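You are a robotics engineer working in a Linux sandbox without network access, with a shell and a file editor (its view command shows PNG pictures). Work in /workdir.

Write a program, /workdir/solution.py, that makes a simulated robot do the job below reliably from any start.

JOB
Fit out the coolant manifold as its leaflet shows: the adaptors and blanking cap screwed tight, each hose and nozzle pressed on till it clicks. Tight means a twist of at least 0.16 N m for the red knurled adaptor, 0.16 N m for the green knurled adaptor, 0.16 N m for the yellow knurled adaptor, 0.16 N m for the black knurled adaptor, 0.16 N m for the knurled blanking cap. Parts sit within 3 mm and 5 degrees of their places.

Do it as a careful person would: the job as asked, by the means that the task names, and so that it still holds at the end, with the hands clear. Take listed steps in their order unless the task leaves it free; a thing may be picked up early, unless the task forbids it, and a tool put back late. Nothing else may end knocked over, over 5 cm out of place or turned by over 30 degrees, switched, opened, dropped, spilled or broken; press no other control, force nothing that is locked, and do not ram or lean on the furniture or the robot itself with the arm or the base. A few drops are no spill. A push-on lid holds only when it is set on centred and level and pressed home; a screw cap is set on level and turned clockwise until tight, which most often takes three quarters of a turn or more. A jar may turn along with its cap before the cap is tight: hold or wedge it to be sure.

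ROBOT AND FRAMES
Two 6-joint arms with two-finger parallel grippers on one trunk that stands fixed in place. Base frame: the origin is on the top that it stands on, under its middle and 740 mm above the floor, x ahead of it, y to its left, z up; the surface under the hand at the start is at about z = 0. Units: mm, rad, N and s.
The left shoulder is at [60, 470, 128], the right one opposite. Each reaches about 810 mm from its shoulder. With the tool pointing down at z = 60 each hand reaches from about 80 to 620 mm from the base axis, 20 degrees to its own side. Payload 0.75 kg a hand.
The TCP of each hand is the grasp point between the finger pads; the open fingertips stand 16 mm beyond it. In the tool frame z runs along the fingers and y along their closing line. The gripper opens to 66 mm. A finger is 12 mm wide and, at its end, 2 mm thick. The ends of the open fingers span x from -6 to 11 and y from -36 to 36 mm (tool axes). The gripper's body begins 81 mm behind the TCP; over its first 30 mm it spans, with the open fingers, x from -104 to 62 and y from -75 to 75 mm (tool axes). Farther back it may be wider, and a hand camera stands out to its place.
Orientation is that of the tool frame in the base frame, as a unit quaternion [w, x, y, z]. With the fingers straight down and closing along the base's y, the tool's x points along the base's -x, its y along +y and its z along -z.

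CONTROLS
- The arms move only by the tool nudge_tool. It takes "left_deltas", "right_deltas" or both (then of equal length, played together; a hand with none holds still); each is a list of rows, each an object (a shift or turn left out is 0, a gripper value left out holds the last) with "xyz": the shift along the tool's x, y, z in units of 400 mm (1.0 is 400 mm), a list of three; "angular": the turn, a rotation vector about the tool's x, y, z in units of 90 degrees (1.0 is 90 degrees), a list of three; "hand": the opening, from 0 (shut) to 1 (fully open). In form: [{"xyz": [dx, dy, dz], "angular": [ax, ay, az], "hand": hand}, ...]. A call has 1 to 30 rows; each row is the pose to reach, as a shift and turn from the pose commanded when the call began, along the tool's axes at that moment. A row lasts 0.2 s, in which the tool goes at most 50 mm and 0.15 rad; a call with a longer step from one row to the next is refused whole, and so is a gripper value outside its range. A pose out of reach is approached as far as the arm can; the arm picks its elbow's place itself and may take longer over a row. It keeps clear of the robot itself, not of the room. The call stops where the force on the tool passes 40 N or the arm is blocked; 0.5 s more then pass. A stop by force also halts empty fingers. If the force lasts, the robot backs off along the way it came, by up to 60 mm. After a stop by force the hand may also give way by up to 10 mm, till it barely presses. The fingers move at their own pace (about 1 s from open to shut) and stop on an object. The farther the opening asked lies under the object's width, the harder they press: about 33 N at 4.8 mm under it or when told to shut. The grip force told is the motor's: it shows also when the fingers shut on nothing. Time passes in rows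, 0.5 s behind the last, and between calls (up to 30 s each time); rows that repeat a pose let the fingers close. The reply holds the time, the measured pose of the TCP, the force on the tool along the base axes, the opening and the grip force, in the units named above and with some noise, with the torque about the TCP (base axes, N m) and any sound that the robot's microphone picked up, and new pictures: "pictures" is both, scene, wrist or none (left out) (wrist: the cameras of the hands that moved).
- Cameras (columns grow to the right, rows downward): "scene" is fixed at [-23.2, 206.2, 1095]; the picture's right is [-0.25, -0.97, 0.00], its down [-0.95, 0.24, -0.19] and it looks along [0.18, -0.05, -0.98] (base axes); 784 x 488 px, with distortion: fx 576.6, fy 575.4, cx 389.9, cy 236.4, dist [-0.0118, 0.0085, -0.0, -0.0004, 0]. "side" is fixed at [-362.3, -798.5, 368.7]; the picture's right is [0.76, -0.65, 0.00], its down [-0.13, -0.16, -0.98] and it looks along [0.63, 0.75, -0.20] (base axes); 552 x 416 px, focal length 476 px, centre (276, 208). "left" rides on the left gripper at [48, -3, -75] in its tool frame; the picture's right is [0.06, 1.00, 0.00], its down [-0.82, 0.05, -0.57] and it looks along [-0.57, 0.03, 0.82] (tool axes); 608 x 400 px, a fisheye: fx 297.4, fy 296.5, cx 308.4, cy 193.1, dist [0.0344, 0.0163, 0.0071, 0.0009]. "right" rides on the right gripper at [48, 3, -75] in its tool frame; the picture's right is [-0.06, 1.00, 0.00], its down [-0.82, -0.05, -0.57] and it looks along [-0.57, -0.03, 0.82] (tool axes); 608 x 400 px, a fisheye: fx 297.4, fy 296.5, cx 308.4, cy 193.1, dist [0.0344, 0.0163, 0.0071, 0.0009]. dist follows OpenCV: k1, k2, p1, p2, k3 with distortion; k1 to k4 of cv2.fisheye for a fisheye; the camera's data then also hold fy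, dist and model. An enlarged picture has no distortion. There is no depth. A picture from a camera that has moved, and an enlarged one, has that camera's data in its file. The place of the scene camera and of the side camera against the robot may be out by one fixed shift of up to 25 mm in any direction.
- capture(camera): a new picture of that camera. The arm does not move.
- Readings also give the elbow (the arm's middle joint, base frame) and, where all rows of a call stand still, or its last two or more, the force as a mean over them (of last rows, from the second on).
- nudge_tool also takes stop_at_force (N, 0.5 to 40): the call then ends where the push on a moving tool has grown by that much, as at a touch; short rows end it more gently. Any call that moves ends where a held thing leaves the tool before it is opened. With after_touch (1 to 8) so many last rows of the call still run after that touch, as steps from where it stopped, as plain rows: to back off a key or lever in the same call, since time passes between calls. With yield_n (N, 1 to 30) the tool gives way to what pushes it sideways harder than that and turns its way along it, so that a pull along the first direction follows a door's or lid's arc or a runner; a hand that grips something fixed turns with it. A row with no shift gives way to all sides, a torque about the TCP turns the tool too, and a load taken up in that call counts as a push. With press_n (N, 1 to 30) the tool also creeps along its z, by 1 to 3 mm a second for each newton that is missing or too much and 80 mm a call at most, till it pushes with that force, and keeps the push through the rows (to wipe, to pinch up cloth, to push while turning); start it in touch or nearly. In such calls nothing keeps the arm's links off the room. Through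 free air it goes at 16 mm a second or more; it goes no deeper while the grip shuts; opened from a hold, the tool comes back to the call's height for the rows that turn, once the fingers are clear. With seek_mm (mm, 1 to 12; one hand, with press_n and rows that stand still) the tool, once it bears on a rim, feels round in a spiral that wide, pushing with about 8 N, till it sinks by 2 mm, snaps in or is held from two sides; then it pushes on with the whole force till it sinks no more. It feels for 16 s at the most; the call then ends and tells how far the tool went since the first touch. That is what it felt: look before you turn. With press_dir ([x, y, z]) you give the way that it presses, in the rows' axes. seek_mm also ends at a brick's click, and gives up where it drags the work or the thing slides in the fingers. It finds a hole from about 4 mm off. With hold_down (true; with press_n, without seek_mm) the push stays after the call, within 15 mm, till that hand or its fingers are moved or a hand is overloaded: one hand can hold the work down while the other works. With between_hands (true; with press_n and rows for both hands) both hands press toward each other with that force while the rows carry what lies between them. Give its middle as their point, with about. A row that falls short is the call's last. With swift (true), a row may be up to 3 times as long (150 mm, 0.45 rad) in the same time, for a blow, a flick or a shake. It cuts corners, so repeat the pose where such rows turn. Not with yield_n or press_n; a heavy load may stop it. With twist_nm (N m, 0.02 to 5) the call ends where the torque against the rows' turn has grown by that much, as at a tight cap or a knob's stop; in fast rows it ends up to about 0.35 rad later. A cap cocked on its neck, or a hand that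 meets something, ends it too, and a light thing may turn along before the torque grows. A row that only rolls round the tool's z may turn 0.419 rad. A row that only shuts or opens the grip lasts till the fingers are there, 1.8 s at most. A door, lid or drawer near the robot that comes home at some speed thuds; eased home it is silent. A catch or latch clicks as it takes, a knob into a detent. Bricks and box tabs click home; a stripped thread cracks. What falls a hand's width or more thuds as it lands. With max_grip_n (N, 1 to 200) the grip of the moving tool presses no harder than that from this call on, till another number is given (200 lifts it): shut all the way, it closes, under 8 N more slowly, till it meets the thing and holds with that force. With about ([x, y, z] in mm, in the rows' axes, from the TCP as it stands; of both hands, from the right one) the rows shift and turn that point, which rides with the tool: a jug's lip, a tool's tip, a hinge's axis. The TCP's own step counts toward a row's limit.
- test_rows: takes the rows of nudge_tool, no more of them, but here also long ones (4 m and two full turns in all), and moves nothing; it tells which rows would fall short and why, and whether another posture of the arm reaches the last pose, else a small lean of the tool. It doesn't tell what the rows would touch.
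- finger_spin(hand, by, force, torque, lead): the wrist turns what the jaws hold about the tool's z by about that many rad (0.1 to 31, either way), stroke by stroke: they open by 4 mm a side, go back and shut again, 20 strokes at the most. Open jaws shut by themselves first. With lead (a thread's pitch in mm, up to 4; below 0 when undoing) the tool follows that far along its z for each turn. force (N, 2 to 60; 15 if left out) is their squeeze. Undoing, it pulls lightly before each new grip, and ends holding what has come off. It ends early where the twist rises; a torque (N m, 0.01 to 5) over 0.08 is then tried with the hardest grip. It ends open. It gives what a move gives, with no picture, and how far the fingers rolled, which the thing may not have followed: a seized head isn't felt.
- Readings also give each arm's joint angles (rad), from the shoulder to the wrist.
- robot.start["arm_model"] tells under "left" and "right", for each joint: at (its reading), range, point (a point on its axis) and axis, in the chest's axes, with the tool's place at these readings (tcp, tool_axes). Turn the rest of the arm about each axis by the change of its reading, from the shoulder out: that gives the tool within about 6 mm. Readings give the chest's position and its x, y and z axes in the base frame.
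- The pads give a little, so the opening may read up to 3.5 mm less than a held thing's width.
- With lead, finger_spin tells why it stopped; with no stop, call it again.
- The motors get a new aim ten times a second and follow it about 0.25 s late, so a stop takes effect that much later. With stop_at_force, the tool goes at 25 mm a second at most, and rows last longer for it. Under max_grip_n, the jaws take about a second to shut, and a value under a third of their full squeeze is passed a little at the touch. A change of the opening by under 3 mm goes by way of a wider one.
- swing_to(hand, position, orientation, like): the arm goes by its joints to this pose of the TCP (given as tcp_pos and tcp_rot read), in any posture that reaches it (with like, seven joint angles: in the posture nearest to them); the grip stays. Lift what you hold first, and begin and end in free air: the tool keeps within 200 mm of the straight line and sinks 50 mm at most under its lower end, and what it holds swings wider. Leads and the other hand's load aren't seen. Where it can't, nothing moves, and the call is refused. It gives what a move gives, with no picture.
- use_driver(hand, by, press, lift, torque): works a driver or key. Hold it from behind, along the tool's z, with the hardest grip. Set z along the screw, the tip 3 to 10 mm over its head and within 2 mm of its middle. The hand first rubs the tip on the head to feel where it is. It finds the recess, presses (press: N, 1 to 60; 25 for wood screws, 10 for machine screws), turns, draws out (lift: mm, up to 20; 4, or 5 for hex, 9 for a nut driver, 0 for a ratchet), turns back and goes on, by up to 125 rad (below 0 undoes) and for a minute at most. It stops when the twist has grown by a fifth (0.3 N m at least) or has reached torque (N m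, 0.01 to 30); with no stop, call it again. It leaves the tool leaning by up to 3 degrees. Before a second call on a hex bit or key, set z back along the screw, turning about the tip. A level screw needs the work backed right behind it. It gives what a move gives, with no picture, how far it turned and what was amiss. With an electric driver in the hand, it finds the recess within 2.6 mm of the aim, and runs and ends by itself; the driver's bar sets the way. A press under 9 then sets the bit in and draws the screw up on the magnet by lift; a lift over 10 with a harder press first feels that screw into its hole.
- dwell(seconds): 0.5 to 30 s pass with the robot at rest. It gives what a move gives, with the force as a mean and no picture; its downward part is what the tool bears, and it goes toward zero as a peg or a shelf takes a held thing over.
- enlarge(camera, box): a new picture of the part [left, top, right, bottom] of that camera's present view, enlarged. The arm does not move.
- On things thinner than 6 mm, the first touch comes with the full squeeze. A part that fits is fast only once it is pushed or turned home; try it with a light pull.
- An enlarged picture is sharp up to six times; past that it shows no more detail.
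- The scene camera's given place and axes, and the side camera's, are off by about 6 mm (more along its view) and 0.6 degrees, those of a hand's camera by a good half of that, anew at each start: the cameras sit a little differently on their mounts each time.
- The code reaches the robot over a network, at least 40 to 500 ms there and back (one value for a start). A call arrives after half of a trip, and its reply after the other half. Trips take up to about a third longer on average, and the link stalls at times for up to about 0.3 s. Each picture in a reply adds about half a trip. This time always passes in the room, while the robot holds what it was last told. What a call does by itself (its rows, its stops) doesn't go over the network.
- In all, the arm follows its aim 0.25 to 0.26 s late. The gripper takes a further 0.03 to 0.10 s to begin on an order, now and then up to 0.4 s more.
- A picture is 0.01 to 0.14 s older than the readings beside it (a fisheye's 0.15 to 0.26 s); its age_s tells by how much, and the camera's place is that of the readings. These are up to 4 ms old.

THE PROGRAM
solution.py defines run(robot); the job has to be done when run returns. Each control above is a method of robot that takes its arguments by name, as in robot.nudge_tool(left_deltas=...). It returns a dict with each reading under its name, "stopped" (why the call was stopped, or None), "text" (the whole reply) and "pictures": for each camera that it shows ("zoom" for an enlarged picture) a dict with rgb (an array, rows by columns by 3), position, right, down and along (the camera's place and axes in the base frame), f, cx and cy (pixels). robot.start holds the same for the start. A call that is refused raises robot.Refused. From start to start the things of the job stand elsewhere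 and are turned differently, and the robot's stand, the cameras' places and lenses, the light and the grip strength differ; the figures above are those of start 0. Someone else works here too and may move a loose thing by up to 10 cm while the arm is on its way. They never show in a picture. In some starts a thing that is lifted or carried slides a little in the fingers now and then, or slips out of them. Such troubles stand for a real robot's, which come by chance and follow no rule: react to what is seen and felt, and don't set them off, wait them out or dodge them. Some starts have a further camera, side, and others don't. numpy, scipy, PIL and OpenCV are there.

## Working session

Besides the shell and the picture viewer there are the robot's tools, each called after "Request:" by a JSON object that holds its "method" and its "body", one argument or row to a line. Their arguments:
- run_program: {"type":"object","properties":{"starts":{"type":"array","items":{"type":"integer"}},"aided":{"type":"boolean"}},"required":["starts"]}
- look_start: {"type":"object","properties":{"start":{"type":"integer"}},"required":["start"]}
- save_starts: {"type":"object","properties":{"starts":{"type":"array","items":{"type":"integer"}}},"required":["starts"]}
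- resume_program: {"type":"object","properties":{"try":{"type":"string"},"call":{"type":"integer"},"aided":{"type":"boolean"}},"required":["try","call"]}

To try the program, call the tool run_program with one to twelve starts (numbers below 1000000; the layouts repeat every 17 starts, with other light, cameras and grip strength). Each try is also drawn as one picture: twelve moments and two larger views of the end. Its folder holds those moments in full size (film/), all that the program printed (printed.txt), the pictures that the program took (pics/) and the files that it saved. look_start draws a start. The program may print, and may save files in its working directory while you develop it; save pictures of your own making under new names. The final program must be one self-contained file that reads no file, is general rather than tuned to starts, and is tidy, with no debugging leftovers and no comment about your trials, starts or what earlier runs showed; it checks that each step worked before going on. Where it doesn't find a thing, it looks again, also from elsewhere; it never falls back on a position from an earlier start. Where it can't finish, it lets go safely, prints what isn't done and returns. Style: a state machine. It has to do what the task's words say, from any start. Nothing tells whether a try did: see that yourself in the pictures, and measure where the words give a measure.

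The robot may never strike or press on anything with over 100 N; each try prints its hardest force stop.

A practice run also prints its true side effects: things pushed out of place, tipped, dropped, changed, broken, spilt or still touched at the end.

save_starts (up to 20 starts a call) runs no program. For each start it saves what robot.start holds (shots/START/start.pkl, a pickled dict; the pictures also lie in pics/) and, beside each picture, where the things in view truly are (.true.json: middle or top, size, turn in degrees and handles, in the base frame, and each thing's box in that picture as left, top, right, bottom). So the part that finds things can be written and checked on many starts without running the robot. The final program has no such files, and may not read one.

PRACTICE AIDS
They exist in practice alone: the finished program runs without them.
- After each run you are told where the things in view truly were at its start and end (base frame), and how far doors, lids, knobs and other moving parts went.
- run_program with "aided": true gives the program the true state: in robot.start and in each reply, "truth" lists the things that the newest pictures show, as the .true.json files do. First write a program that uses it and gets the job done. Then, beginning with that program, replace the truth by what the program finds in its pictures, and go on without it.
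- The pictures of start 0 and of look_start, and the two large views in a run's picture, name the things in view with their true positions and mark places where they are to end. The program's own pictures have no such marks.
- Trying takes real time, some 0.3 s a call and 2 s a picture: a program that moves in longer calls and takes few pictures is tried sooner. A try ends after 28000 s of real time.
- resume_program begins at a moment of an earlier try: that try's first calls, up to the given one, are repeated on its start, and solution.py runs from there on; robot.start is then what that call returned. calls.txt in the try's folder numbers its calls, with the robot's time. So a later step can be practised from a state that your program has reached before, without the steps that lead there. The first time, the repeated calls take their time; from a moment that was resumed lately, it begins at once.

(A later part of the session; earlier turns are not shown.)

View /workdir/v/scenes0.png

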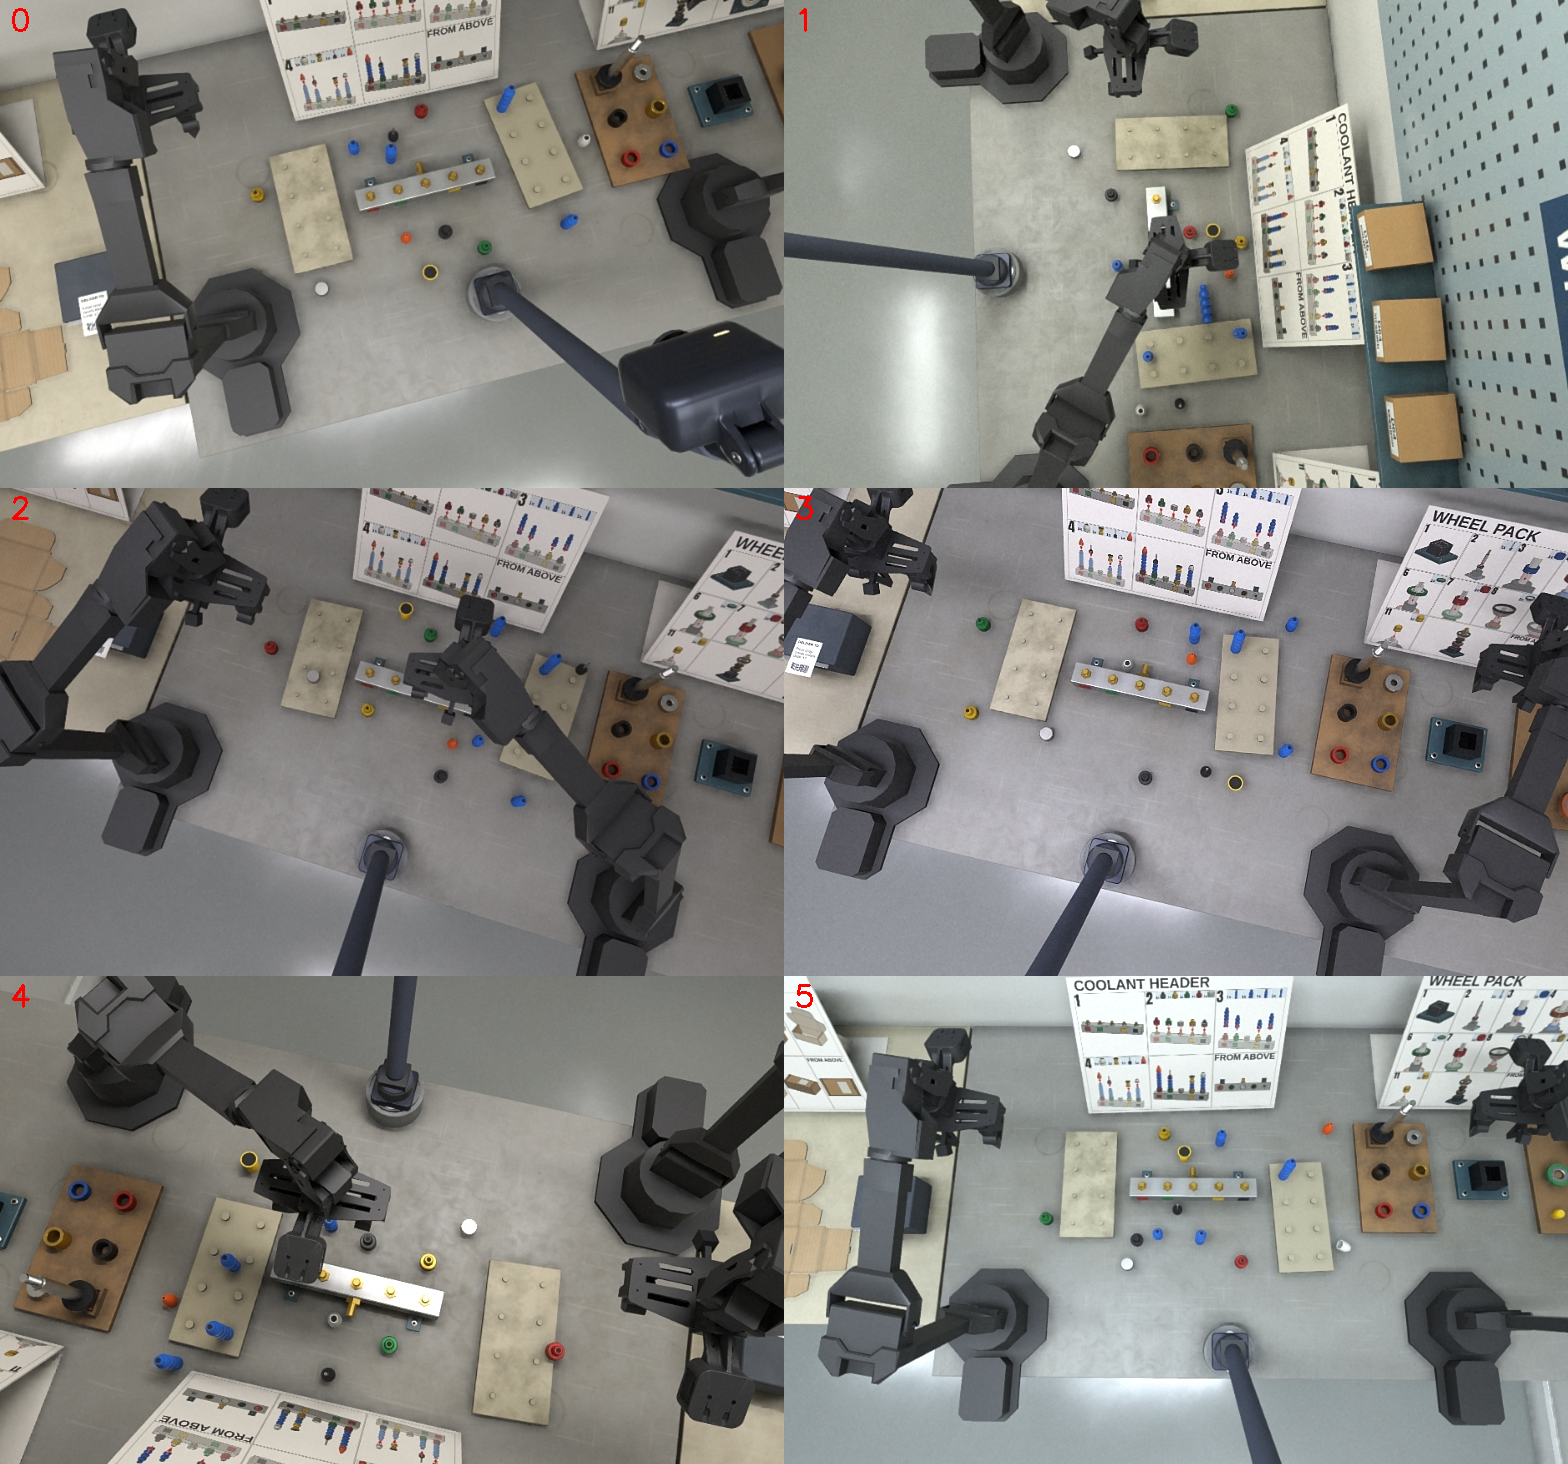

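View /workdir/v/scenes1.png

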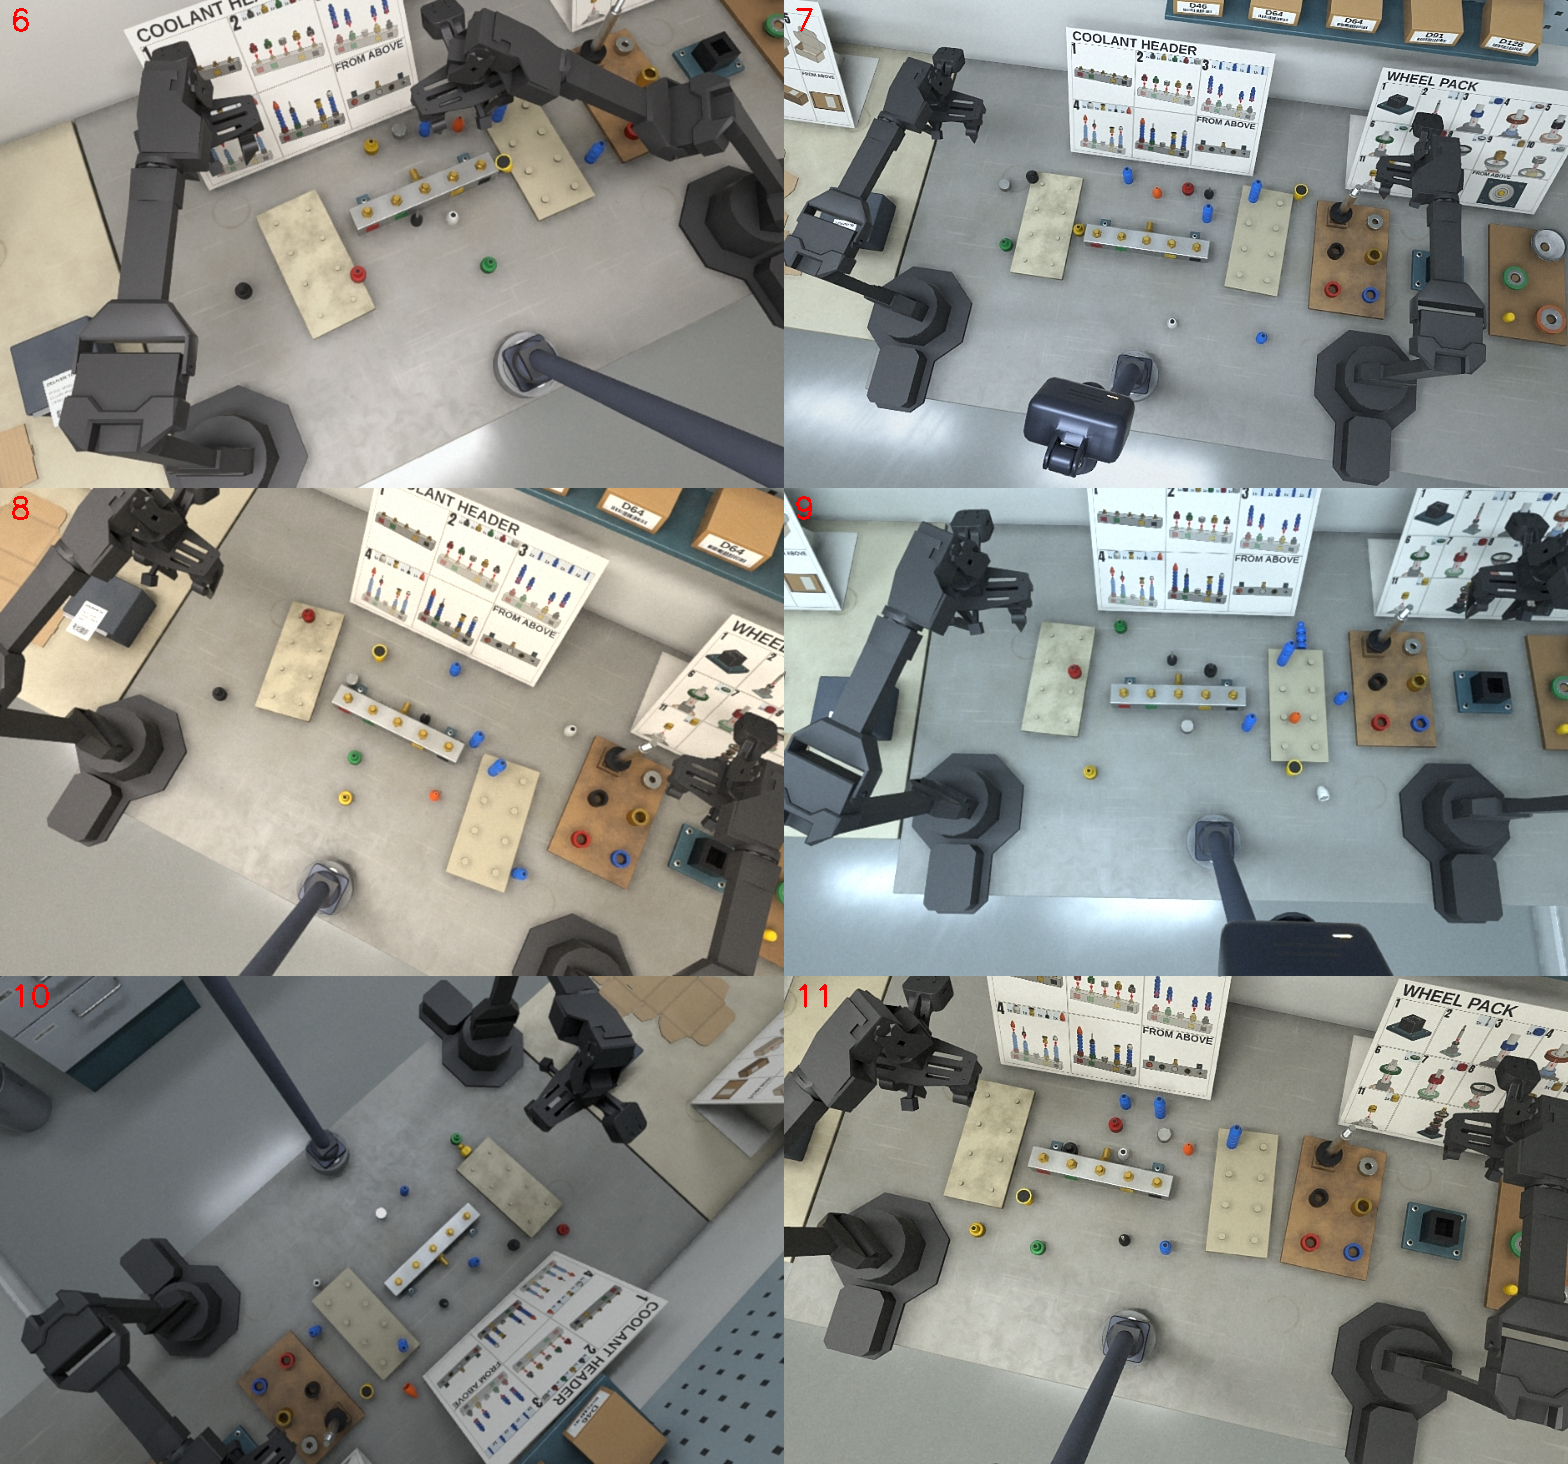

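View /workdir/v/scenes2.png

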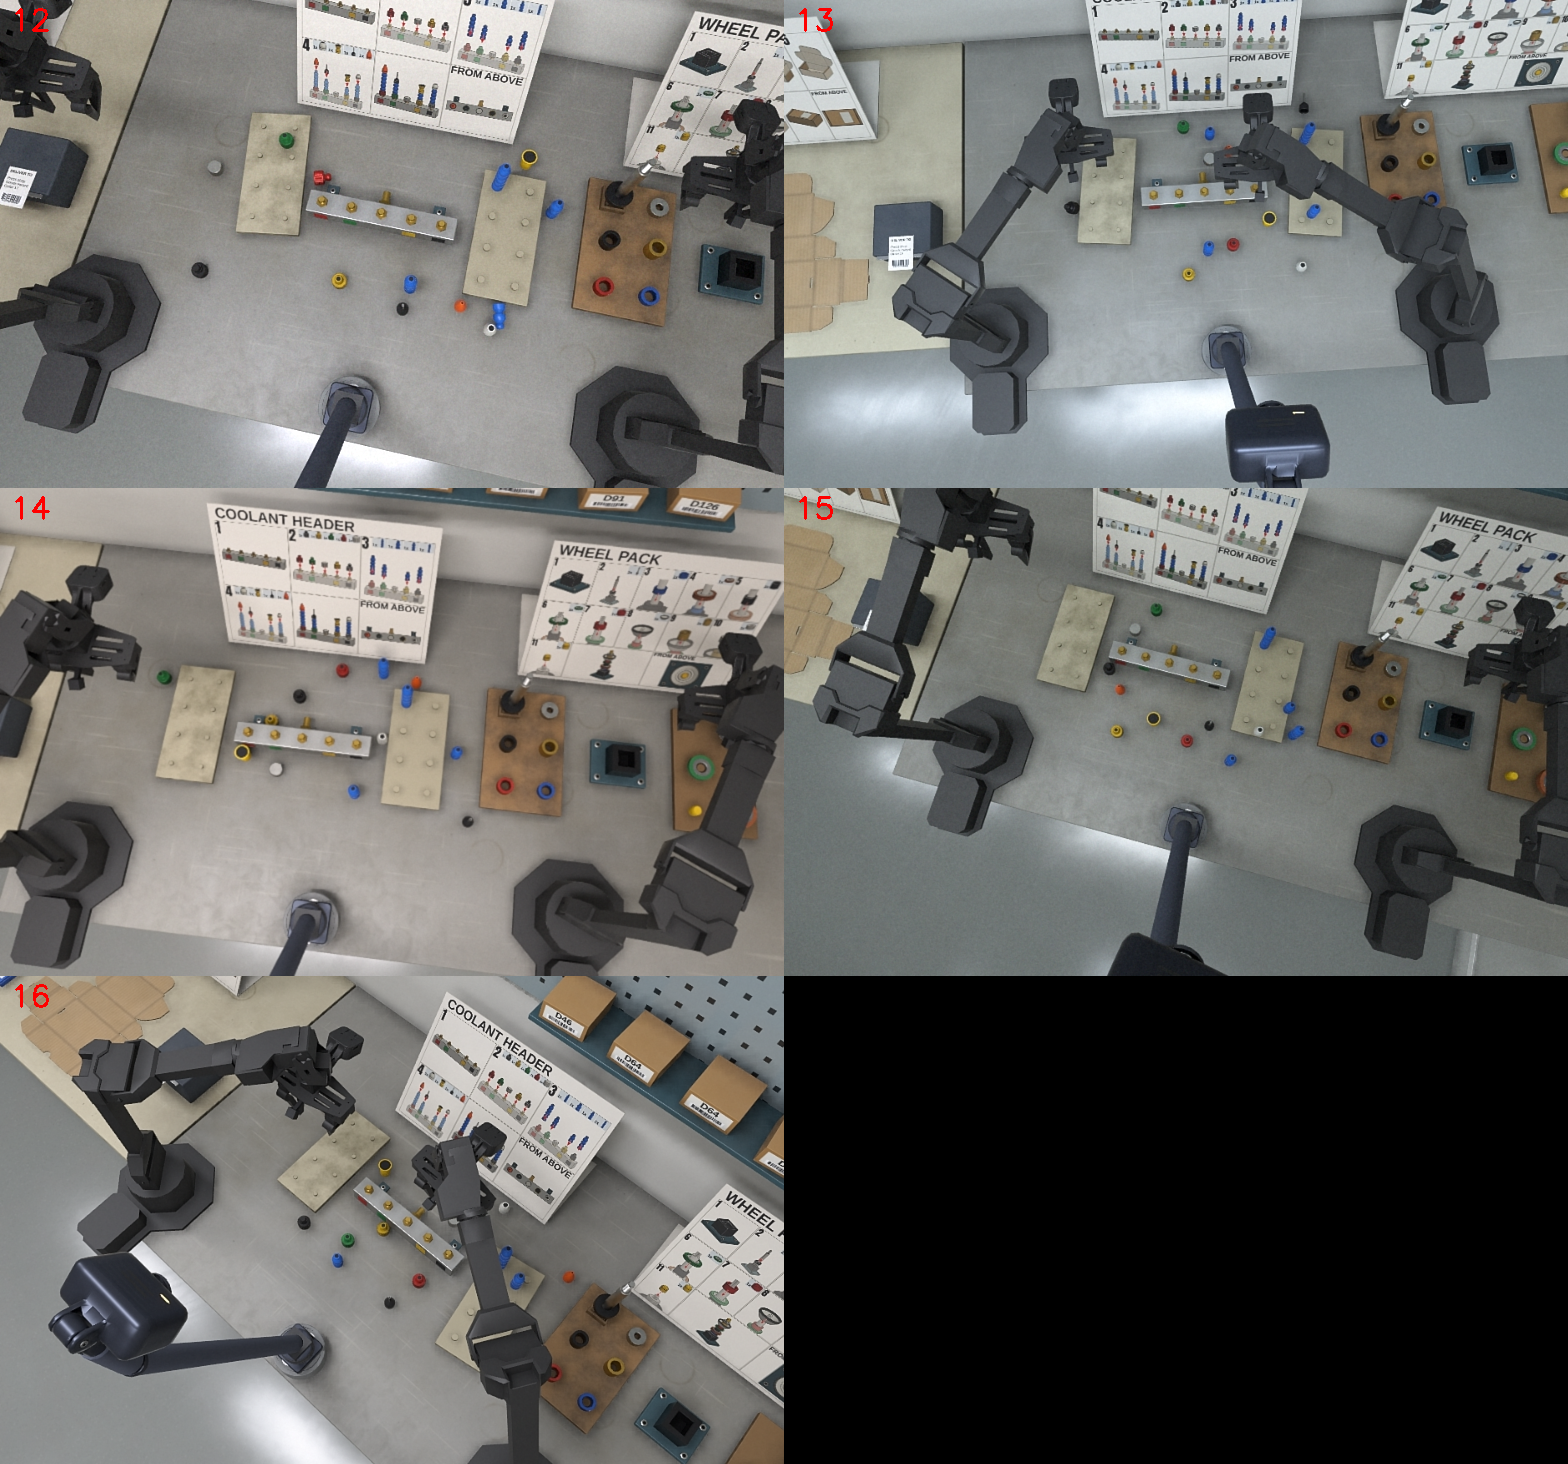

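```bash
cd /workdir; awk '/==/{s=$3} {print s, $0}' v/all.txt | grep -v == | python3 -c "
import sys,re
for l in sys.stdin:
    m=re.match(r'(\d+)\s+(.*?)\s+(\[.*?\]) (\[.*?\]) (\S+) (\S+) (\[.*?\])',l)
    if m.group(6)!='0' or 'manifold' in l or 'coolant' in l: print(l.rstrip())
"; cut -c1-30 v/all.txt | grep -v == | sort | uniq -c
```

```text
1    coolant header leaflet     [629.0, 20.0, 133.0] [420.0, 193.0, 265.0] -90.0 0 [0.0, 265.0]
1    long hose                  [421.0, -92.0, 10.0] [22.0, 21.0, 78.0] -178.0 90 [0.0, 21.0]
2    coolant header leaflet     [629.0, 20.0, 133.0] [420.0, 193.0, 265.0] -90.0 0 [0.0, 265.0]
4    coolant header leaflet     [612.0, 17.0, 133.0] [420.0, 193.0, 265.0] -89.0 0 [0.0, 265.0]
5    stub nozzle                [214.0, -249.0, 11.0] [22.0, 22.0, 24.0] 14.0 113 [-8.0, 29.0]
6    coolant header leaflet     [599.0, 153.0, 133.0] [420.0, 193.0, 265.0] -89.0 0 [0.0, 265.0]
6    flare nozzle               [323.0, -133.0, 27.0] [28.0, 28.0, 36.0] 42.0 24 [3.0, 52.0]
8    knurled blanking cap       [379.0, 142.0, 12.0] [26.0, 26.0, 18.0] 43.0 17 [-2.0, 26.0]
9    medium hose                [431.0, -187.0, 10.0] [22.0, 21.0, 60.0] 92.0 91 [-3.0, 24.0]
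9    stub nozzle                [98.0, -214.0, 11.0] [22.0, 22.0, 24.0] 69.0 113 [-8.0, 29.0]
10    cone nozzle                [530.0, -233.0, 9.0] [22.0, 22.0, 36.0] 101.0 109 [-11.0, 29.0]
10    yellow knurled adaptor     [216.0, 245.0, 13.0] [26.0, 26.0, 31.0] 91.0 90 [-3.0, 28.0]
12    red knurled adaptor        [389.0, 143.0, 13.0] [26.0, 26.0, 31.0] -163.0 90 [-5.0, 31.0]
12    short hose                 [203.0, -218.0, 10.0] [22.0, 21.0, 43.0] -78.0 93 [-4.0, 24.0]
13    black knurled adaptor      [325.0, 309.0, 20.0] [26.0, 26.0, 31.0] 57.0 31 [-3.0, 43.0]
13    coolant header leaflet     [629.0, 20.0, 133.0] [420.0, 193.0, 265.0] -90.0 0 [0.0, 265.0]
13    needle nozzle              [537.0, -219.0, 8.0] [22.0, 22.0, 50.0] 131.0 103 [-10.0, 26.0]
16    coolant header leaflet     [629.0, 20.0, 133.0] [420.0, 193.0, 265.0] -90.0 0 [0.0, 265.0]
     17    black knurled adaptor      
      9    brass bush                 
     17    cone nozzle                
      6    coolant header leaflet     
      1    cup grinding wheel         
      6    fittings board             
     17    flare nozzle               
     17    green knurled adaptor      
      6    hose board                 
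     17    knurled blanking cap       
     10    knurled nut                
     17    long hose                  
     17    longest hose               
     17    medium hose                
      1    narrow grinding wheel      
     17    needle nozzle              
     17    red knurled adaptor        
     17    short hose                 
     17    stub nozzle                
      9    wheel arbor                
      1    wheel board                
      2    wheel pack leaflet         
     17    yellow knurled adaptor     
```

```bash
cd /workdir; cat > solution.py <<'E'
import numpy as np, cv2, pickle
def proj(c,P):
    d=np.asarray(P,float)-c['position']
    z=d@c['along']
    return np.stack([c['cx']+c['f']*(d@c['right'])/z, c['cy']+c['f']*(d@c['down'])/z],-1)
def run(robot):
    s=robot.start
    print(s.keys())
    c=s['pictures']['side']
    P=[[x,y,z] for x in (480,700) for y in (-220,330) for z in (0,270)]
    uv=proj(c,P); lo=uv.min(0); hi=uv.max(0)
    try:
        r=robot.enlarge(camera='side',box=[int(lo[0]),int(lo[1]),int(hi[0]),int(hi[1])])
        print(r['text']); print({k:(v if k!='rgb' else v.shape) for k,v in r['pictures']['zoom'].items()})
    except Exception as e: print(e)
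    c=s['pictures']['scene']
    for cen,h in (([600,20,100],110),([330,20,40],70)):
        u=proj(c,cen)
        try:
            r=robot.enlarge(camera='scene',box=[int(max(0,u[0]-h*1.3)),int(max(0,u[1]-h)),int(u[0]+h*1.3),int(u[1]+h)])
            print(r['text']); print({k:(v if k!='rgb' else v.shape) for k,v in r['pictures']['zoom'].items()})
        except Exception as e: print(e)
E
```

```text
(no output)
```

Request:
{"method": "run_program", "body": {
  "starts": [5,7,14],
  "aided": true
}}

```text
start 5: the program ran to its end; ended at 2 s after 3 calls; force stops 0; side effects: none; picture: runs/003_start5/film.png
truly, at the start (base frame, mm): red knurled adaptor middle [180.0, -31.0, 16.0], turned 19.0 degrees; longest hose middle [369.0, -126.0, 60.0], turned -87.0 degrees; cone nozzle middle [481.0, -232.0, 18.0], turned -171.0 degrees; green knurled adaptor middle [270.0, 383.0, 16.0], turned -107.0 degrees; medium hose middle [450.0, 9.0, 30.0], turned 29.0 degrees; needle nozzle middle [292.0, 103.0, 25.0], turned -14.0 degrees; yellow knurled adaptor middle [465.0, 133.0, 16.0], turned -59.0 degrees; short hose middle [237.0, 144.0, 22.0], turned 83.0 degrees; flare nozzle middle [414.0, 89.0, 18.0], turned 130.0 degrees; black knurled adaptor middle [225.0, 188.0, 16.0], turned -36.0 degrees; long hose middle [227.0, 55.0, 39.0], turned -53.0 degrees; stub nozzle middle [214.0, -249.0, 11.0], turned 14.0 degrees; knurled blanking cap middle [173.0, 207.0, 9.0], turned 150.0 degrees; brass bush middle [375.0, -415.0, 26.0], turned -90.0 degrees; wheel arbor middle [455.0, -335.0, 104.0], turned -90.0 degrees; knurled nut middle [455.0, -415.0, 20.0], turned -90.0 degrees
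truly, at the end (base frame, mm): red knurled adaptor middle [180.0, -31.0, 16.0], turned 19.0 degrees; longest hose middle [369.0, -126.0, 60.0], turned -87.0 degrees; cone nozzle middle [481.0, -232.0, 18.0], turned -171.0 degrees; green knurled adaptor middle [270.0, 383.0, 16.0], turned -107.0 degrees; medium hose middle [450.0, 9.0, 30.0], turned 29.0 degrees; needle nozzle middle [292.0, 103.0, 25.0], turned -14.0 degrees; yellow knurled adaptor middle [465.0, 133.0, 16.0], turned -59.0 degrees; short hose middle [237.0, 144.0, 22.0], turned 83.0 degrees; flare nozzle middle [414.0, 89.0, 18.0], turned 130.0 degrees; black knurled adaptor middle [225.0, 188.0, 16.0], turned -36.0 degrees; long hose middle [227.0, 55.0, 39.0], turned -53.0 degrees; stub nozzle middle [214.0, -249.0, 11.0], turned 14.0 degrees; knurled blanking cap middle [173.0, 207.0, 9.0], turned 150.0 degrees; brass bush middle [375.0, -415.0, 26.0], turned -90.0 degrees; wheel arbor middle [455.0, -335.0, 104.0], turned -90.0 degrees; knurled nut middle [455.0, -415.0, 20.0], turned -90.0 degrees
dict_keys(['stopped', 'text', 'time', 'left_tcp_pos', 'left_tcp_rot', 'left_force', 'left_ft_torque', 'left_opening', 'left_grasp_force', 'left_joint angles', 'left_elbow', 'right_tcp_pos', 'right_tcp_rot', 'right_force', 'right_ft_torque', 'right_opening', 'right_grasp_force', 'right_joint angles', 'right_elbow', 'chest position', 'chest axes', 'truth', 'pictures', 'arm_model'])
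2.52 times; it has an f, cx and cy of its own
{'position': array([-335.2, -697.7,  369.2]), 'right': array([ 0.7056, -0.7086,  0.    ]), 'down': array([-0.1656, -0.1649, -0.9723]), 'along': array([ 0.689 ,  0.686 , -0.2337]), 'f': 1135.7, 'cx': 136.1, 'cy': 220.6, 'age_s': 0.066, 'rgb': (416, 552, 3)}
2.45 times; it has an f, cx and cy of its own
{'position': array([  37. ,  101.7, 1055.5]), 'right': array([ 8.e-04, -1.e+00,  0.e+00]), 'down': array([-9.699e-01, -8.000e-04, -2.434e-01]), 'along': array([ 2.434e-01,  2.000e-04, -9.699e-01]), 'f': 1232.1, 'cx': 297.8, 'cy': 582.8, 'age_s': 0.123, 'rgb': (488, 784, 3)}
3.48 times; it has an f, cx and cy of its own
{'position': array([  37. ,  101.7, 1055.5]), 'right': array([ 8.e-04, -1.e+00,  0.e+00]), 'down': array([-9.699e-01, -8.000e-04, -2.434e-01]), 'along': array([ 2.434e-01,  2.000e-04, -9.699e-01]), 'f': 1747.9, 'cx': 259.1, 'cy': 308.3, 'age_s': 0.115, 'rgb': (488, 784, 3)}

start 7: the program ran to its end; ended at 1 s after 3 calls; force stops 0; side effects: none; picture: runs/003_start7/film.png
truly, at the start (base frame, mm): red knurled adaptor middle [428.0, -50.0, 16.0], turned -91.0 degrees; longest hose middle [425.0, -196.0, 60.0], turned -93.0 degrees; cone nozzle middle [409.0, 17.0, 18.0], turned 8.0 degrees; green knurled adaptor middle [239.0, 324.0, 16.0], turned 122.0 degrees; medium hose middle [434.0, 87.0, 30.0], turned -74.0 degrees; needle nozzle middle [424.0, -98.0, 25.0], turned 14.0 degrees; yellow knurled adaptor middle [296.0, 172.0, 16.0], turned -85.0 degrees; short hose middle [117.0, -248.0, 22.0], turned -117.0 degrees; flare nozzle middle [452.0, -298.0, 18.0], turned -134.0 degrees; black knurled adaptor middle [401.0, 299.0, 28.0], turned 45.0 degrees; long hose middle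 [367.0, -101.0, 39.0], turned -54.0 degrees; stub nozzle middle [122.0, -60.0, 12.0], turned 36.0 degrees; knurled blanking cap middle [377.0, 359.0, 9.0], turned 31.0 degrees; wheel arbor middle [405.0, -385.0, 104.0], turned -90.0 degrees; knurled nut middle [405.0, -465.0, 20.0], turned -90.0 degrees; brass bush middle [325.0, -465.0, 26.0], turned -90.0 degrees
truly, at the end (base frame, mm): red knurled adaptor middle [428.0, -50.0, 16.0], turned -91.0 degrees; longest hose middle [425.0, -196.0, 60.0], turned -93.0 degrees; cone nozzle middle [409.0, 17.0, 18.0], turned 8.0 degrees; green knurled adaptor middle [239.0, 324.0, 16.0], turned 122.0 degrees; medium hose middle [434.0, 87.0, 30.0], turned -74.0 degrees; needle nozzle middle [424.0, -98.0, 25.0], turned 14.0 degrees; yellow knurled adaptor middle [296.0, 172.0, 16.0], turned -85.0 degrees; short hose middle [117.0, -248.0, 22.0], turned -117.0 degrees; flare nozzle middle [452.0, -298.0, 18.0], turned -134.0 degrees; black knurled adaptor middle [401.0, 299.0, 28.0], turned 45.0 degrees; long hose middle [367.0, -101.0, 39.0], turned -54.0 degrees; stub nozzle middle [122.0, -60.0, 12.0], turned 36.0 degrees; knurled blanking cap middle [377.0, 359.0, 9.0], turned 31.0 degrees; wheel arbor middle [405.0, -385.0, 104.0], turned -90.0 degrees; knurled nut middle [405.0, -465.0, 20.0], turned -90.0 degrees; brass bush middle [325.0, -465.0, 26.0], turned -90.0 degrees
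dict_keys(['stopped', 'text', 'time', 'left_tcp_pos', 'left_tcp_rot', 'left_force', 'left_ft_torque', 'left_opening', 'left_grasp_force', 'left_joint angles', 'left_elbow', 'right_tcp_pos', 'right_tcp_rot', 'right_force', 'right_ft_torque', 'right_opening', 'right_grasp_force', 'right_joint angles', 'right_elbow', 'chest position', 'chest axes', 'truth', 'pictures', 'arm_model'])
-139 is not a number from 0 to 552
2.27 times; it has an f, cx and cy of its own
{'position': array([-125.7,  -97.9, 1372.2]), 'right': array([ 0.1533, -0.9882,  0.    ]), 'down': array([-0.936 , -0.1452, -0.3207]), 'along': array([ 0.3169,  0.0491, -0.9472]), 'f': 1499.2, 'cx': 398.4, 'cy': 539.3, 'age_s': 0.117, 'rgb': (488, 784, 3)}
3.48 times; it has an f, cx and cy of its own
{'position': array([-125.7,  -97.9, 1372.2]), 'right': array([ 0.1533, -0.9882,  0.    ]), 'down': array([-0.936 , -0.1452, -0.3207]), 'along': array([ 0.3169,  0.0491, -0.9472]), 'f': 2296.2, 'cx': 468.1, 'cy': 273.5, 'age_s': 0.111, 'rgb': (488, 784, 3)}

start 14: the program ran to its end; ended at 1 s after 3 calls; force stops 0; side effects: none; picture: runs/003_start14/film.png
truly, at the start (base frame, mm): red knurled adaptor middle [497.0, 15.0, 16.0], turned 81.0 degrees; longest hose middle [440.0, -125.0, 60.0], turned -90.0 degrees; cone nozzle middle [489.0, -141.0, 18.0], turned -53.0 degrees; green knurled adaptor middle [438.0, 382.0, 16.0], turned -109.0 degrees; medium hose middle [244.0, -44.0, 30.0], turned -126.0 degrees; needle nozzle middle [214.0, -270.0, 25.0], turned 129.0 degrees; yellow knurled adaptor middle [369.0, 142.0, 16.0], turned -64.0 degrees; short hose middle [347.0, -236.0, 22.0], turned 40.0 degrees; flare nozzle middle [294.0, 184.0, 18.0], turned 85.0 degrees; black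 knurled adaptor middle [430.0, 95.0, 16.0], turned 180.0 degrees; long hose middle [502.0, -71.0, 39.0], turned -84.0 degrees; stub nozzle middle [361.0, -85.0, 12.0], turned 118.0 degrees; knurled blanking cap middle [272.0, 116.0, 9.0], turned -176.0 degrees; narrow grinding wheel middle [370.0, -715.0, 28.0], turned -90.0 degrees; wheel board middle [370.0, -750.0, 15.0], turned -90.0 degrees; cup grinding wheel middle [450.0, -780.0, 38.0], turned -90.0 degrees
truly, at the end (base frame, mm): red knurled adaptor middle [497.0, 15.0, 16.0], turned 81.0 degrees; longest hose middle [440.0, -125.0, 60.0], turned -90.0 degrees; cone nozzle middle [489.0, -141.0, 18.0], turned -53.0 degrees; green knurled adaptor middle [438.0, 382.0, 16.0], turned -109.0 degrees; medium hose middle [244.0, -44.0, 30.0], turned -126.0 degrees; needle nozzle middle [214.0, -270.0, 25.0], turned 129.0 degrees; yellow knurled adaptor middle [369.0, 142.0, 16.0], turned -64.0 degrees; short hose middle [347.0, -236.0, 22.0], turned 40.0 degrees; flare nozzle middle [294.0, 184.0, 18.0], turned 85.0 degrees; black knurled adaptor middle [430.0, 95.0, 16.0], turned 180.0 degrees; long hose middle [502.0, -71.0, 39.0], turned -84.0 degrees; stub nozzle middle [361.0, -85.0, 12.0], turned 118.0 degrees; knurled blanking cap middle [272.0, 116.0, 9.0], turned -176.0 degrees; narrow grinding wheel middle [370.0, -715.0, 28.0], turned -90.0 degrees; wheel board middle [370.0, -750.0, 15.0], turned -90.0 degrees; cup grinding wheel middle [450.0, -780.0, 38.0], turned -90.0 degrees
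dict_keys(['stopped', 'text', 'time', 'left_tcp_pos', 'left_tcp_rot', 'left_force', 'left_ft_torque', 'left_opening', 'left_grasp_force', 'left_joint angles', 'left_elbow', 'right_tcp_pos', 'right_tcp_rot', 'right_force', 'right_ft_torque', 'right_opening', 'right_grasp_force', 'right_joint angles', 'right_elbow', 'chest position', 'chest axes', 'truth', 'pictures', 'arm_model'])
1.86 times; it has an f, cx and cy of its own
{'position': array([   4. , 1086.7,  636. ]), 'right': array([-0.9407, -0.3394,  0.    ]), 'down': array([-0.1617,  0.4483, -0.8791]), 'along': array([ 0.2983, -0.827 , -0.4766]), 'f': 1061.3, 'cx': 487.7, 'cy': 274.9, 'age_s': 0.106, 'rgb': (416, 552, 3)}
2.21 times; it has an f, cx and cy of its own
{'position': array([  77.7, -129.5, 1126.6]), 'right': array([ 0.1259, -0.992 ,  0.    ]), 'down': array([-0.9536, -0.121 , -0.2757]), 'along': array([ 0.2735,  0.0347, -0.9612]), 'f': 1261.7, 'cx': 484.6, 'cy': 504.8, 'age_s': 0.045, 'rgb': (488, 784, 3)}
3.48 times; it has an f, cx and cy of its own
{'position': array([  77.7, -129.5, 1126.6]), 'right': array([ 0.1259, -0.992 ,  0.    ]), 'down': array([-0.9536, -0.121 , -0.2757]), 'along': array([ 0.2735,  0.0347, -0.9612]), 'f': 1985.5, 'cx': 600.4, 'cy': 172.3, 'age_s': 0.058, 'rgb': (488, 784, 3)}
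```

```bash
cd /workdir; ls -R runs/003_start5; cat runs/003_start5/calls.txt; python3 -c "
import cv2,numpy as np,glob
fs=[sorted(glob.glob(f'runs/003_start{s}/pics/*zoom*.png')) for s in (5,7,14)]
print(fs)
rows=[np.hstack([cv2.imread(f[-2]),cv2.imread(f[-1])]) for f in fs]
cv2.imwrite('v/a.png',np.vstack(rows))
"
```

```text
runs/003_start5:
calls.txt
film
film.png
pics
printed.txt
solution.py

runs/003_start5/film:
00_0s.png
01_0s.png
02_0s.png
03_0s.png
04_0s.png
05_0s.png
06_2s.png
07_2s.png
08_2s.png
09_2s.png
10_2s.png
11_2s.png

runs/003_start5/pics:
000_left.json
000_left.png
000_right.json
000_right.png
000_scene.json
000_scene.png
000_side.json
000_side.png
001_zoom.json
001_zoom.png
002_zoom.json
002_zoom.png
003_zoom.json
003_zoom.png
1 0.2 s enlarge
2 0.8 s enlarge
3 1.5 s enlarge
[['runs/003_start5/pics/001_zoom.png', 'runs/003_start5/pics/002_zoom.png', 'runs/003_start5/pics/003_zoom.png'], ['runs/003_start7/pics/001_zoom.png', 'runs/003_start7/pics/002_zoom.png'], ['runs/003_start14/pics/001_zoom.png', 'runs/003_start14/pics/002_zoom.png', 'runs/003_start14/pics/003_zoom.png']]
```

View /workdir/v/a.png

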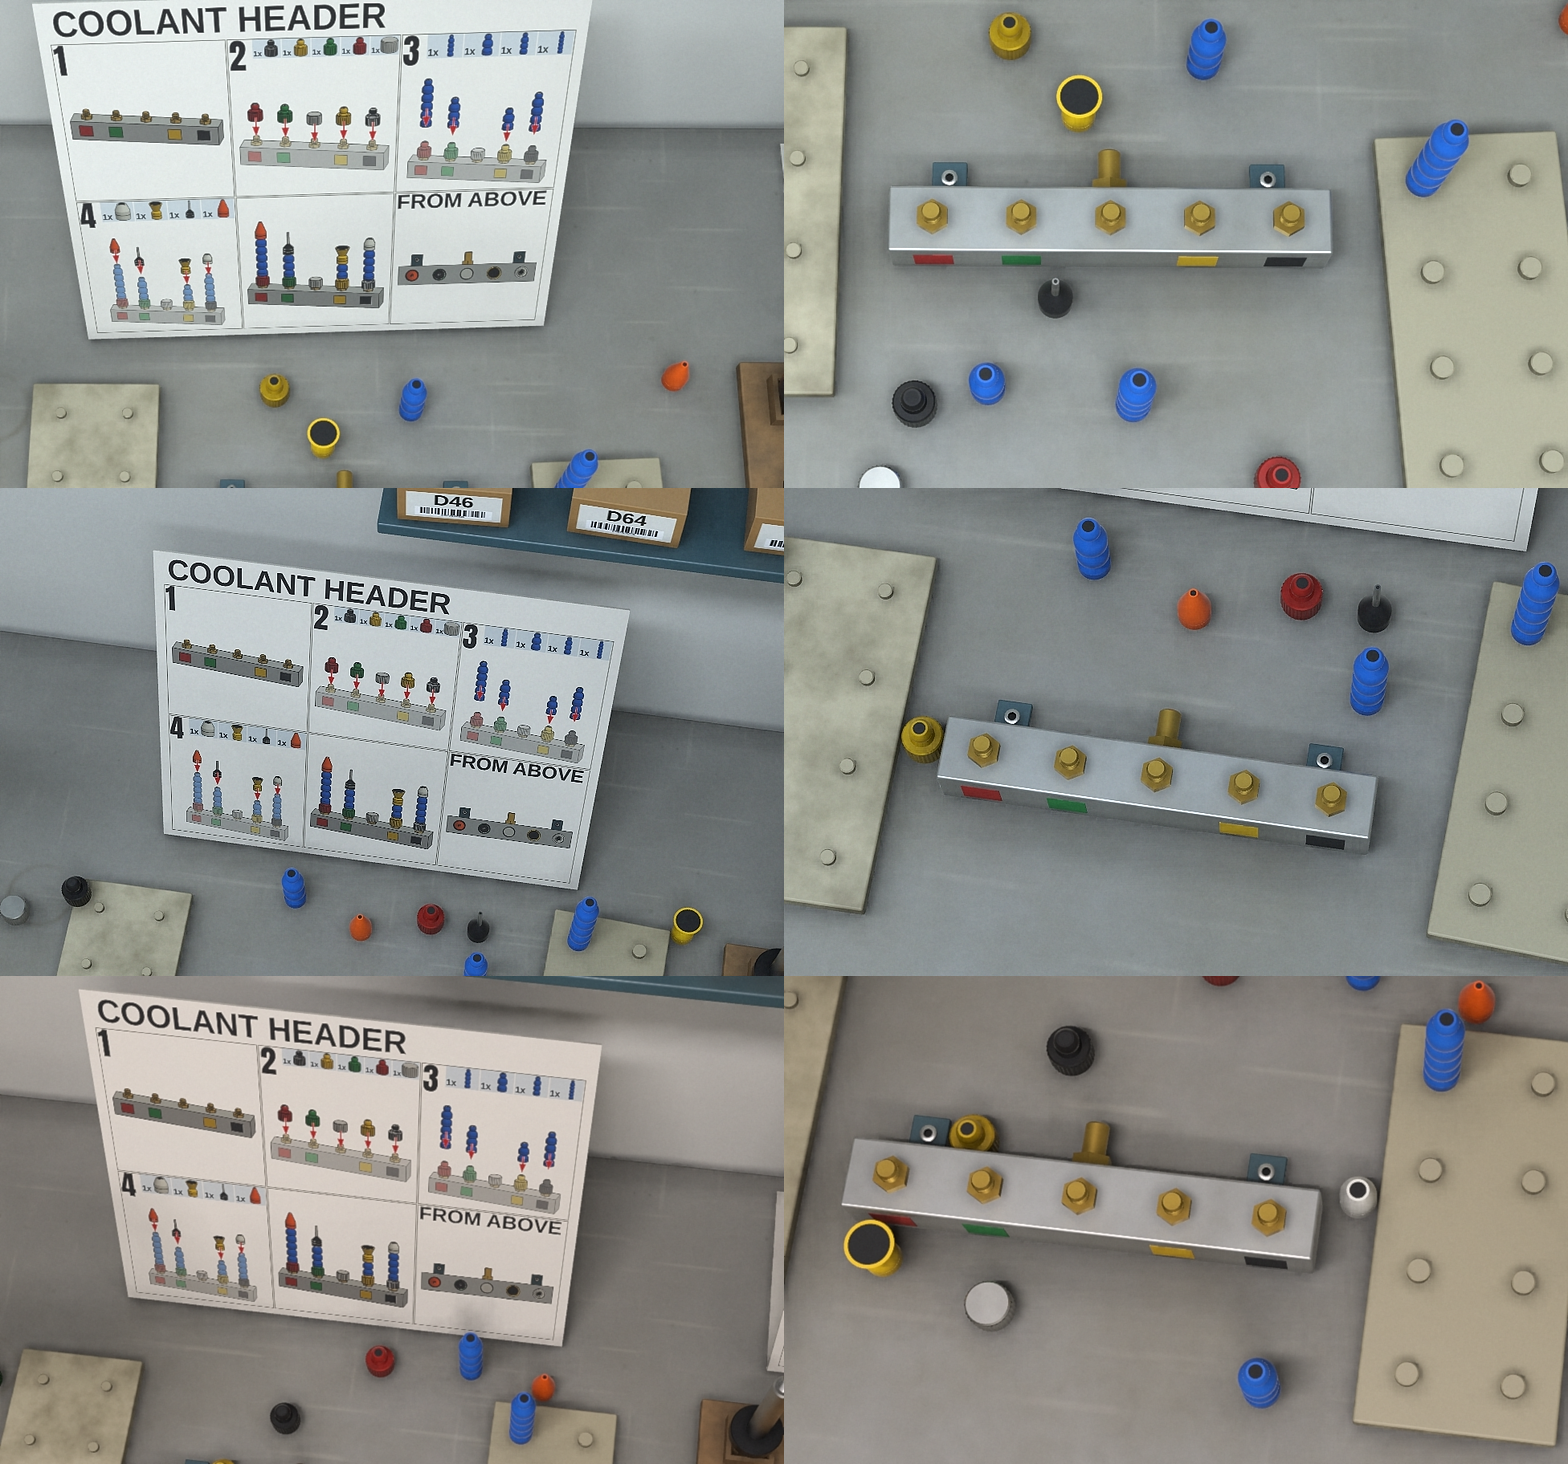

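View /workdir/runs/003_start5/film.png

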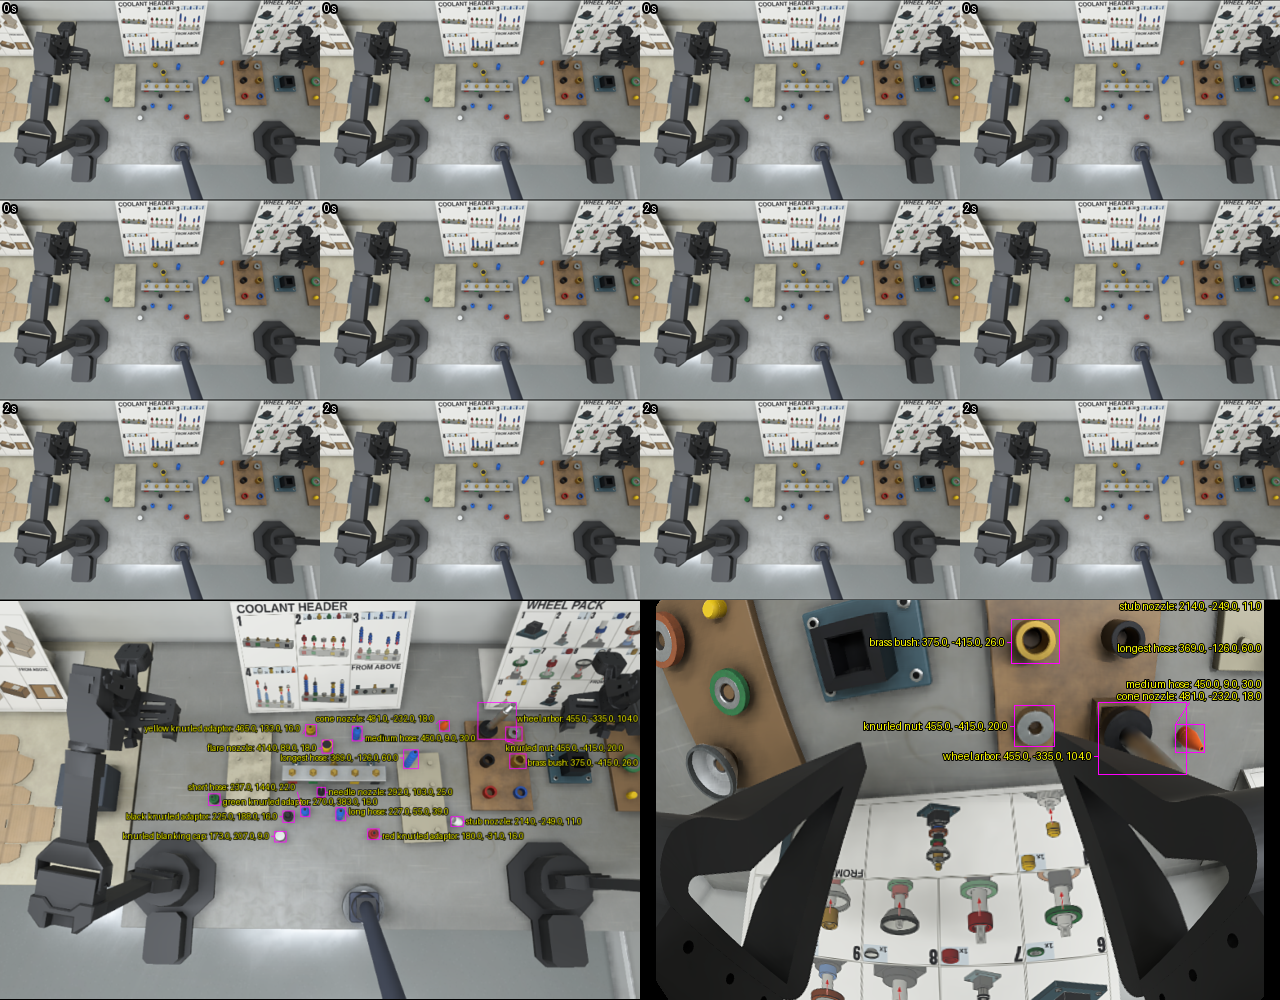

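```bash
cd /workdir; mkdir -p dev; cat > dev/base.py <<'E'
import numpy as np, cv2, pickle, time
from scipy.spatial.transform import Rotation as Rot
A=np.array
def qmat(q): return Rot.from_quat([q[1],q[2],q[3],q[0]]).as_matrix()
def mquat(R):
    q=Rot.from_matrix(R).as_quat(); return [float(q[3]),float(q[0]),float(q[1]),float(q[2])]
def rv(v): return Rot.from_rotvec(v).as_matrix()
def logr(R): return Rot.from_matrix(R).as_rotvec()
DOWN=np.diag([-1.,1,-1])
def toolR(yaw=0,pitch=0,roll=0):
    return rv([0,0,np.radians(yaw)])@DOWN@rv([0,np.radians(pitch),0])@rv([np.radians(roll),0,0])
class Bot:
    def __init__(s,robot):
        s.r=robot; s.last=robot.start; s.log=[('start',{},s.strip(robot.start))]; s.n=0
    def strip(s,r):
        o={k:v for k,v in r.items() if k!='pictures'}
        o['pictures']={c:{k:v for k,v in p.items() if k!='rgb'} for c,p in r.get('pictures',{}).items()}
        return o
    def call(s,name,**kw):
        r=getattr(s.r,name)(**kw); s.n+=1
        s.log.append((name,kw,s.strip(r)))
        if 'left_tcp_pos' in r: s.last=r
        return r
    def pose(s,h): return A(s.last[h+'_tcp_pos'],float),qmat(s.last[h+'_tcp_rot'])
    def rows(s,d,w,hand=None,step=40,astep=.13,hold=0):
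        n=int(max(1,np.ceil(np.linalg.norm(d)/step),np.ceil(np.linalg.norm(w)/astep)))
        rows=[]
        for i in list(range(1,n+1))+[n]*hold:
            row={'xyz':[float(x) for x in A(d)*i/n/400],'angular':[float(x) for x in A(w)*i/n/(np.pi/2)]}
            if hand is not None: row['hand']=hand
            rows.append(row)
        return rows
    def rel(s,h,d,w=(0,0,0),hand=None,step=40,hold=0,**kw):
        return s.call('nudge_tool',**{h+'_deltas':s.rows(d,w,hand,step,hold=hold)},**kw)
    def goto(s,h,p,R=None,hand=None,step=40,hold=0,**kw):
        p0,R0=s.pose(h)
        if R is None: R=R0
        return s.rel(h,R0.T@(A(p)-p0),logr(R0.T@R),hand,step,hold,**kw)
    def save(s): pickle.dump(s.log,open('log.pkl','wb'))
E
cat > dev/e1.py <<'E'
def run(robot):
    import os; print(os.getcwd(), os.path.exists('/workdir/dev/base.py'), os.cpu_count())
    b=Bot(robot); t0=time.time()
    rng=np.random.default_rng(1)
    for h,sg in (('left',1),('right',-1)):
        b.goto(h,[300,sg*300,280],toolR(0))
        for i in range(16):
            tgt=A([320,30*sg+20,0])+rng.uniform(-1,1,3)*[80,100,0]
            yaw=rng.uniform(-130,40)*sg
            R=toolR(yaw,rng.uniform(-5,25),rng.uniform(-8,8))
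            dirn=rv([0,0,np.radians(yaw)])@A([1.,0,0])
            p=tgt-dirn*90; p[2]=rng.uniform(170,240); p[0]=max(p[0],220)
            if p[1]*sg<40: p[1]=40*sg
            r=b.goto(h,p,R,hold=1)
            p1,R1=b.pose(h)
            r2=b.call('capture',camera=h)
            print(h,i,np.round(p),np.round(p1-p,1),np.round(np.degrees(logr(R1@R.T)),1),r['stopped'],r[h+'_force'],round(time.time()-t0,1),r['time'])
        print(r['text']); print(r2['text'], r2.keys())
        b.goto(h,[300,sg*300,280],toolR(0))
        b.goto(h,[300,sg*450,300],toolR(0))
    b.save()
E
cat dev/base.py dev/e1.py > solution.py
```

```text
(no output)
```

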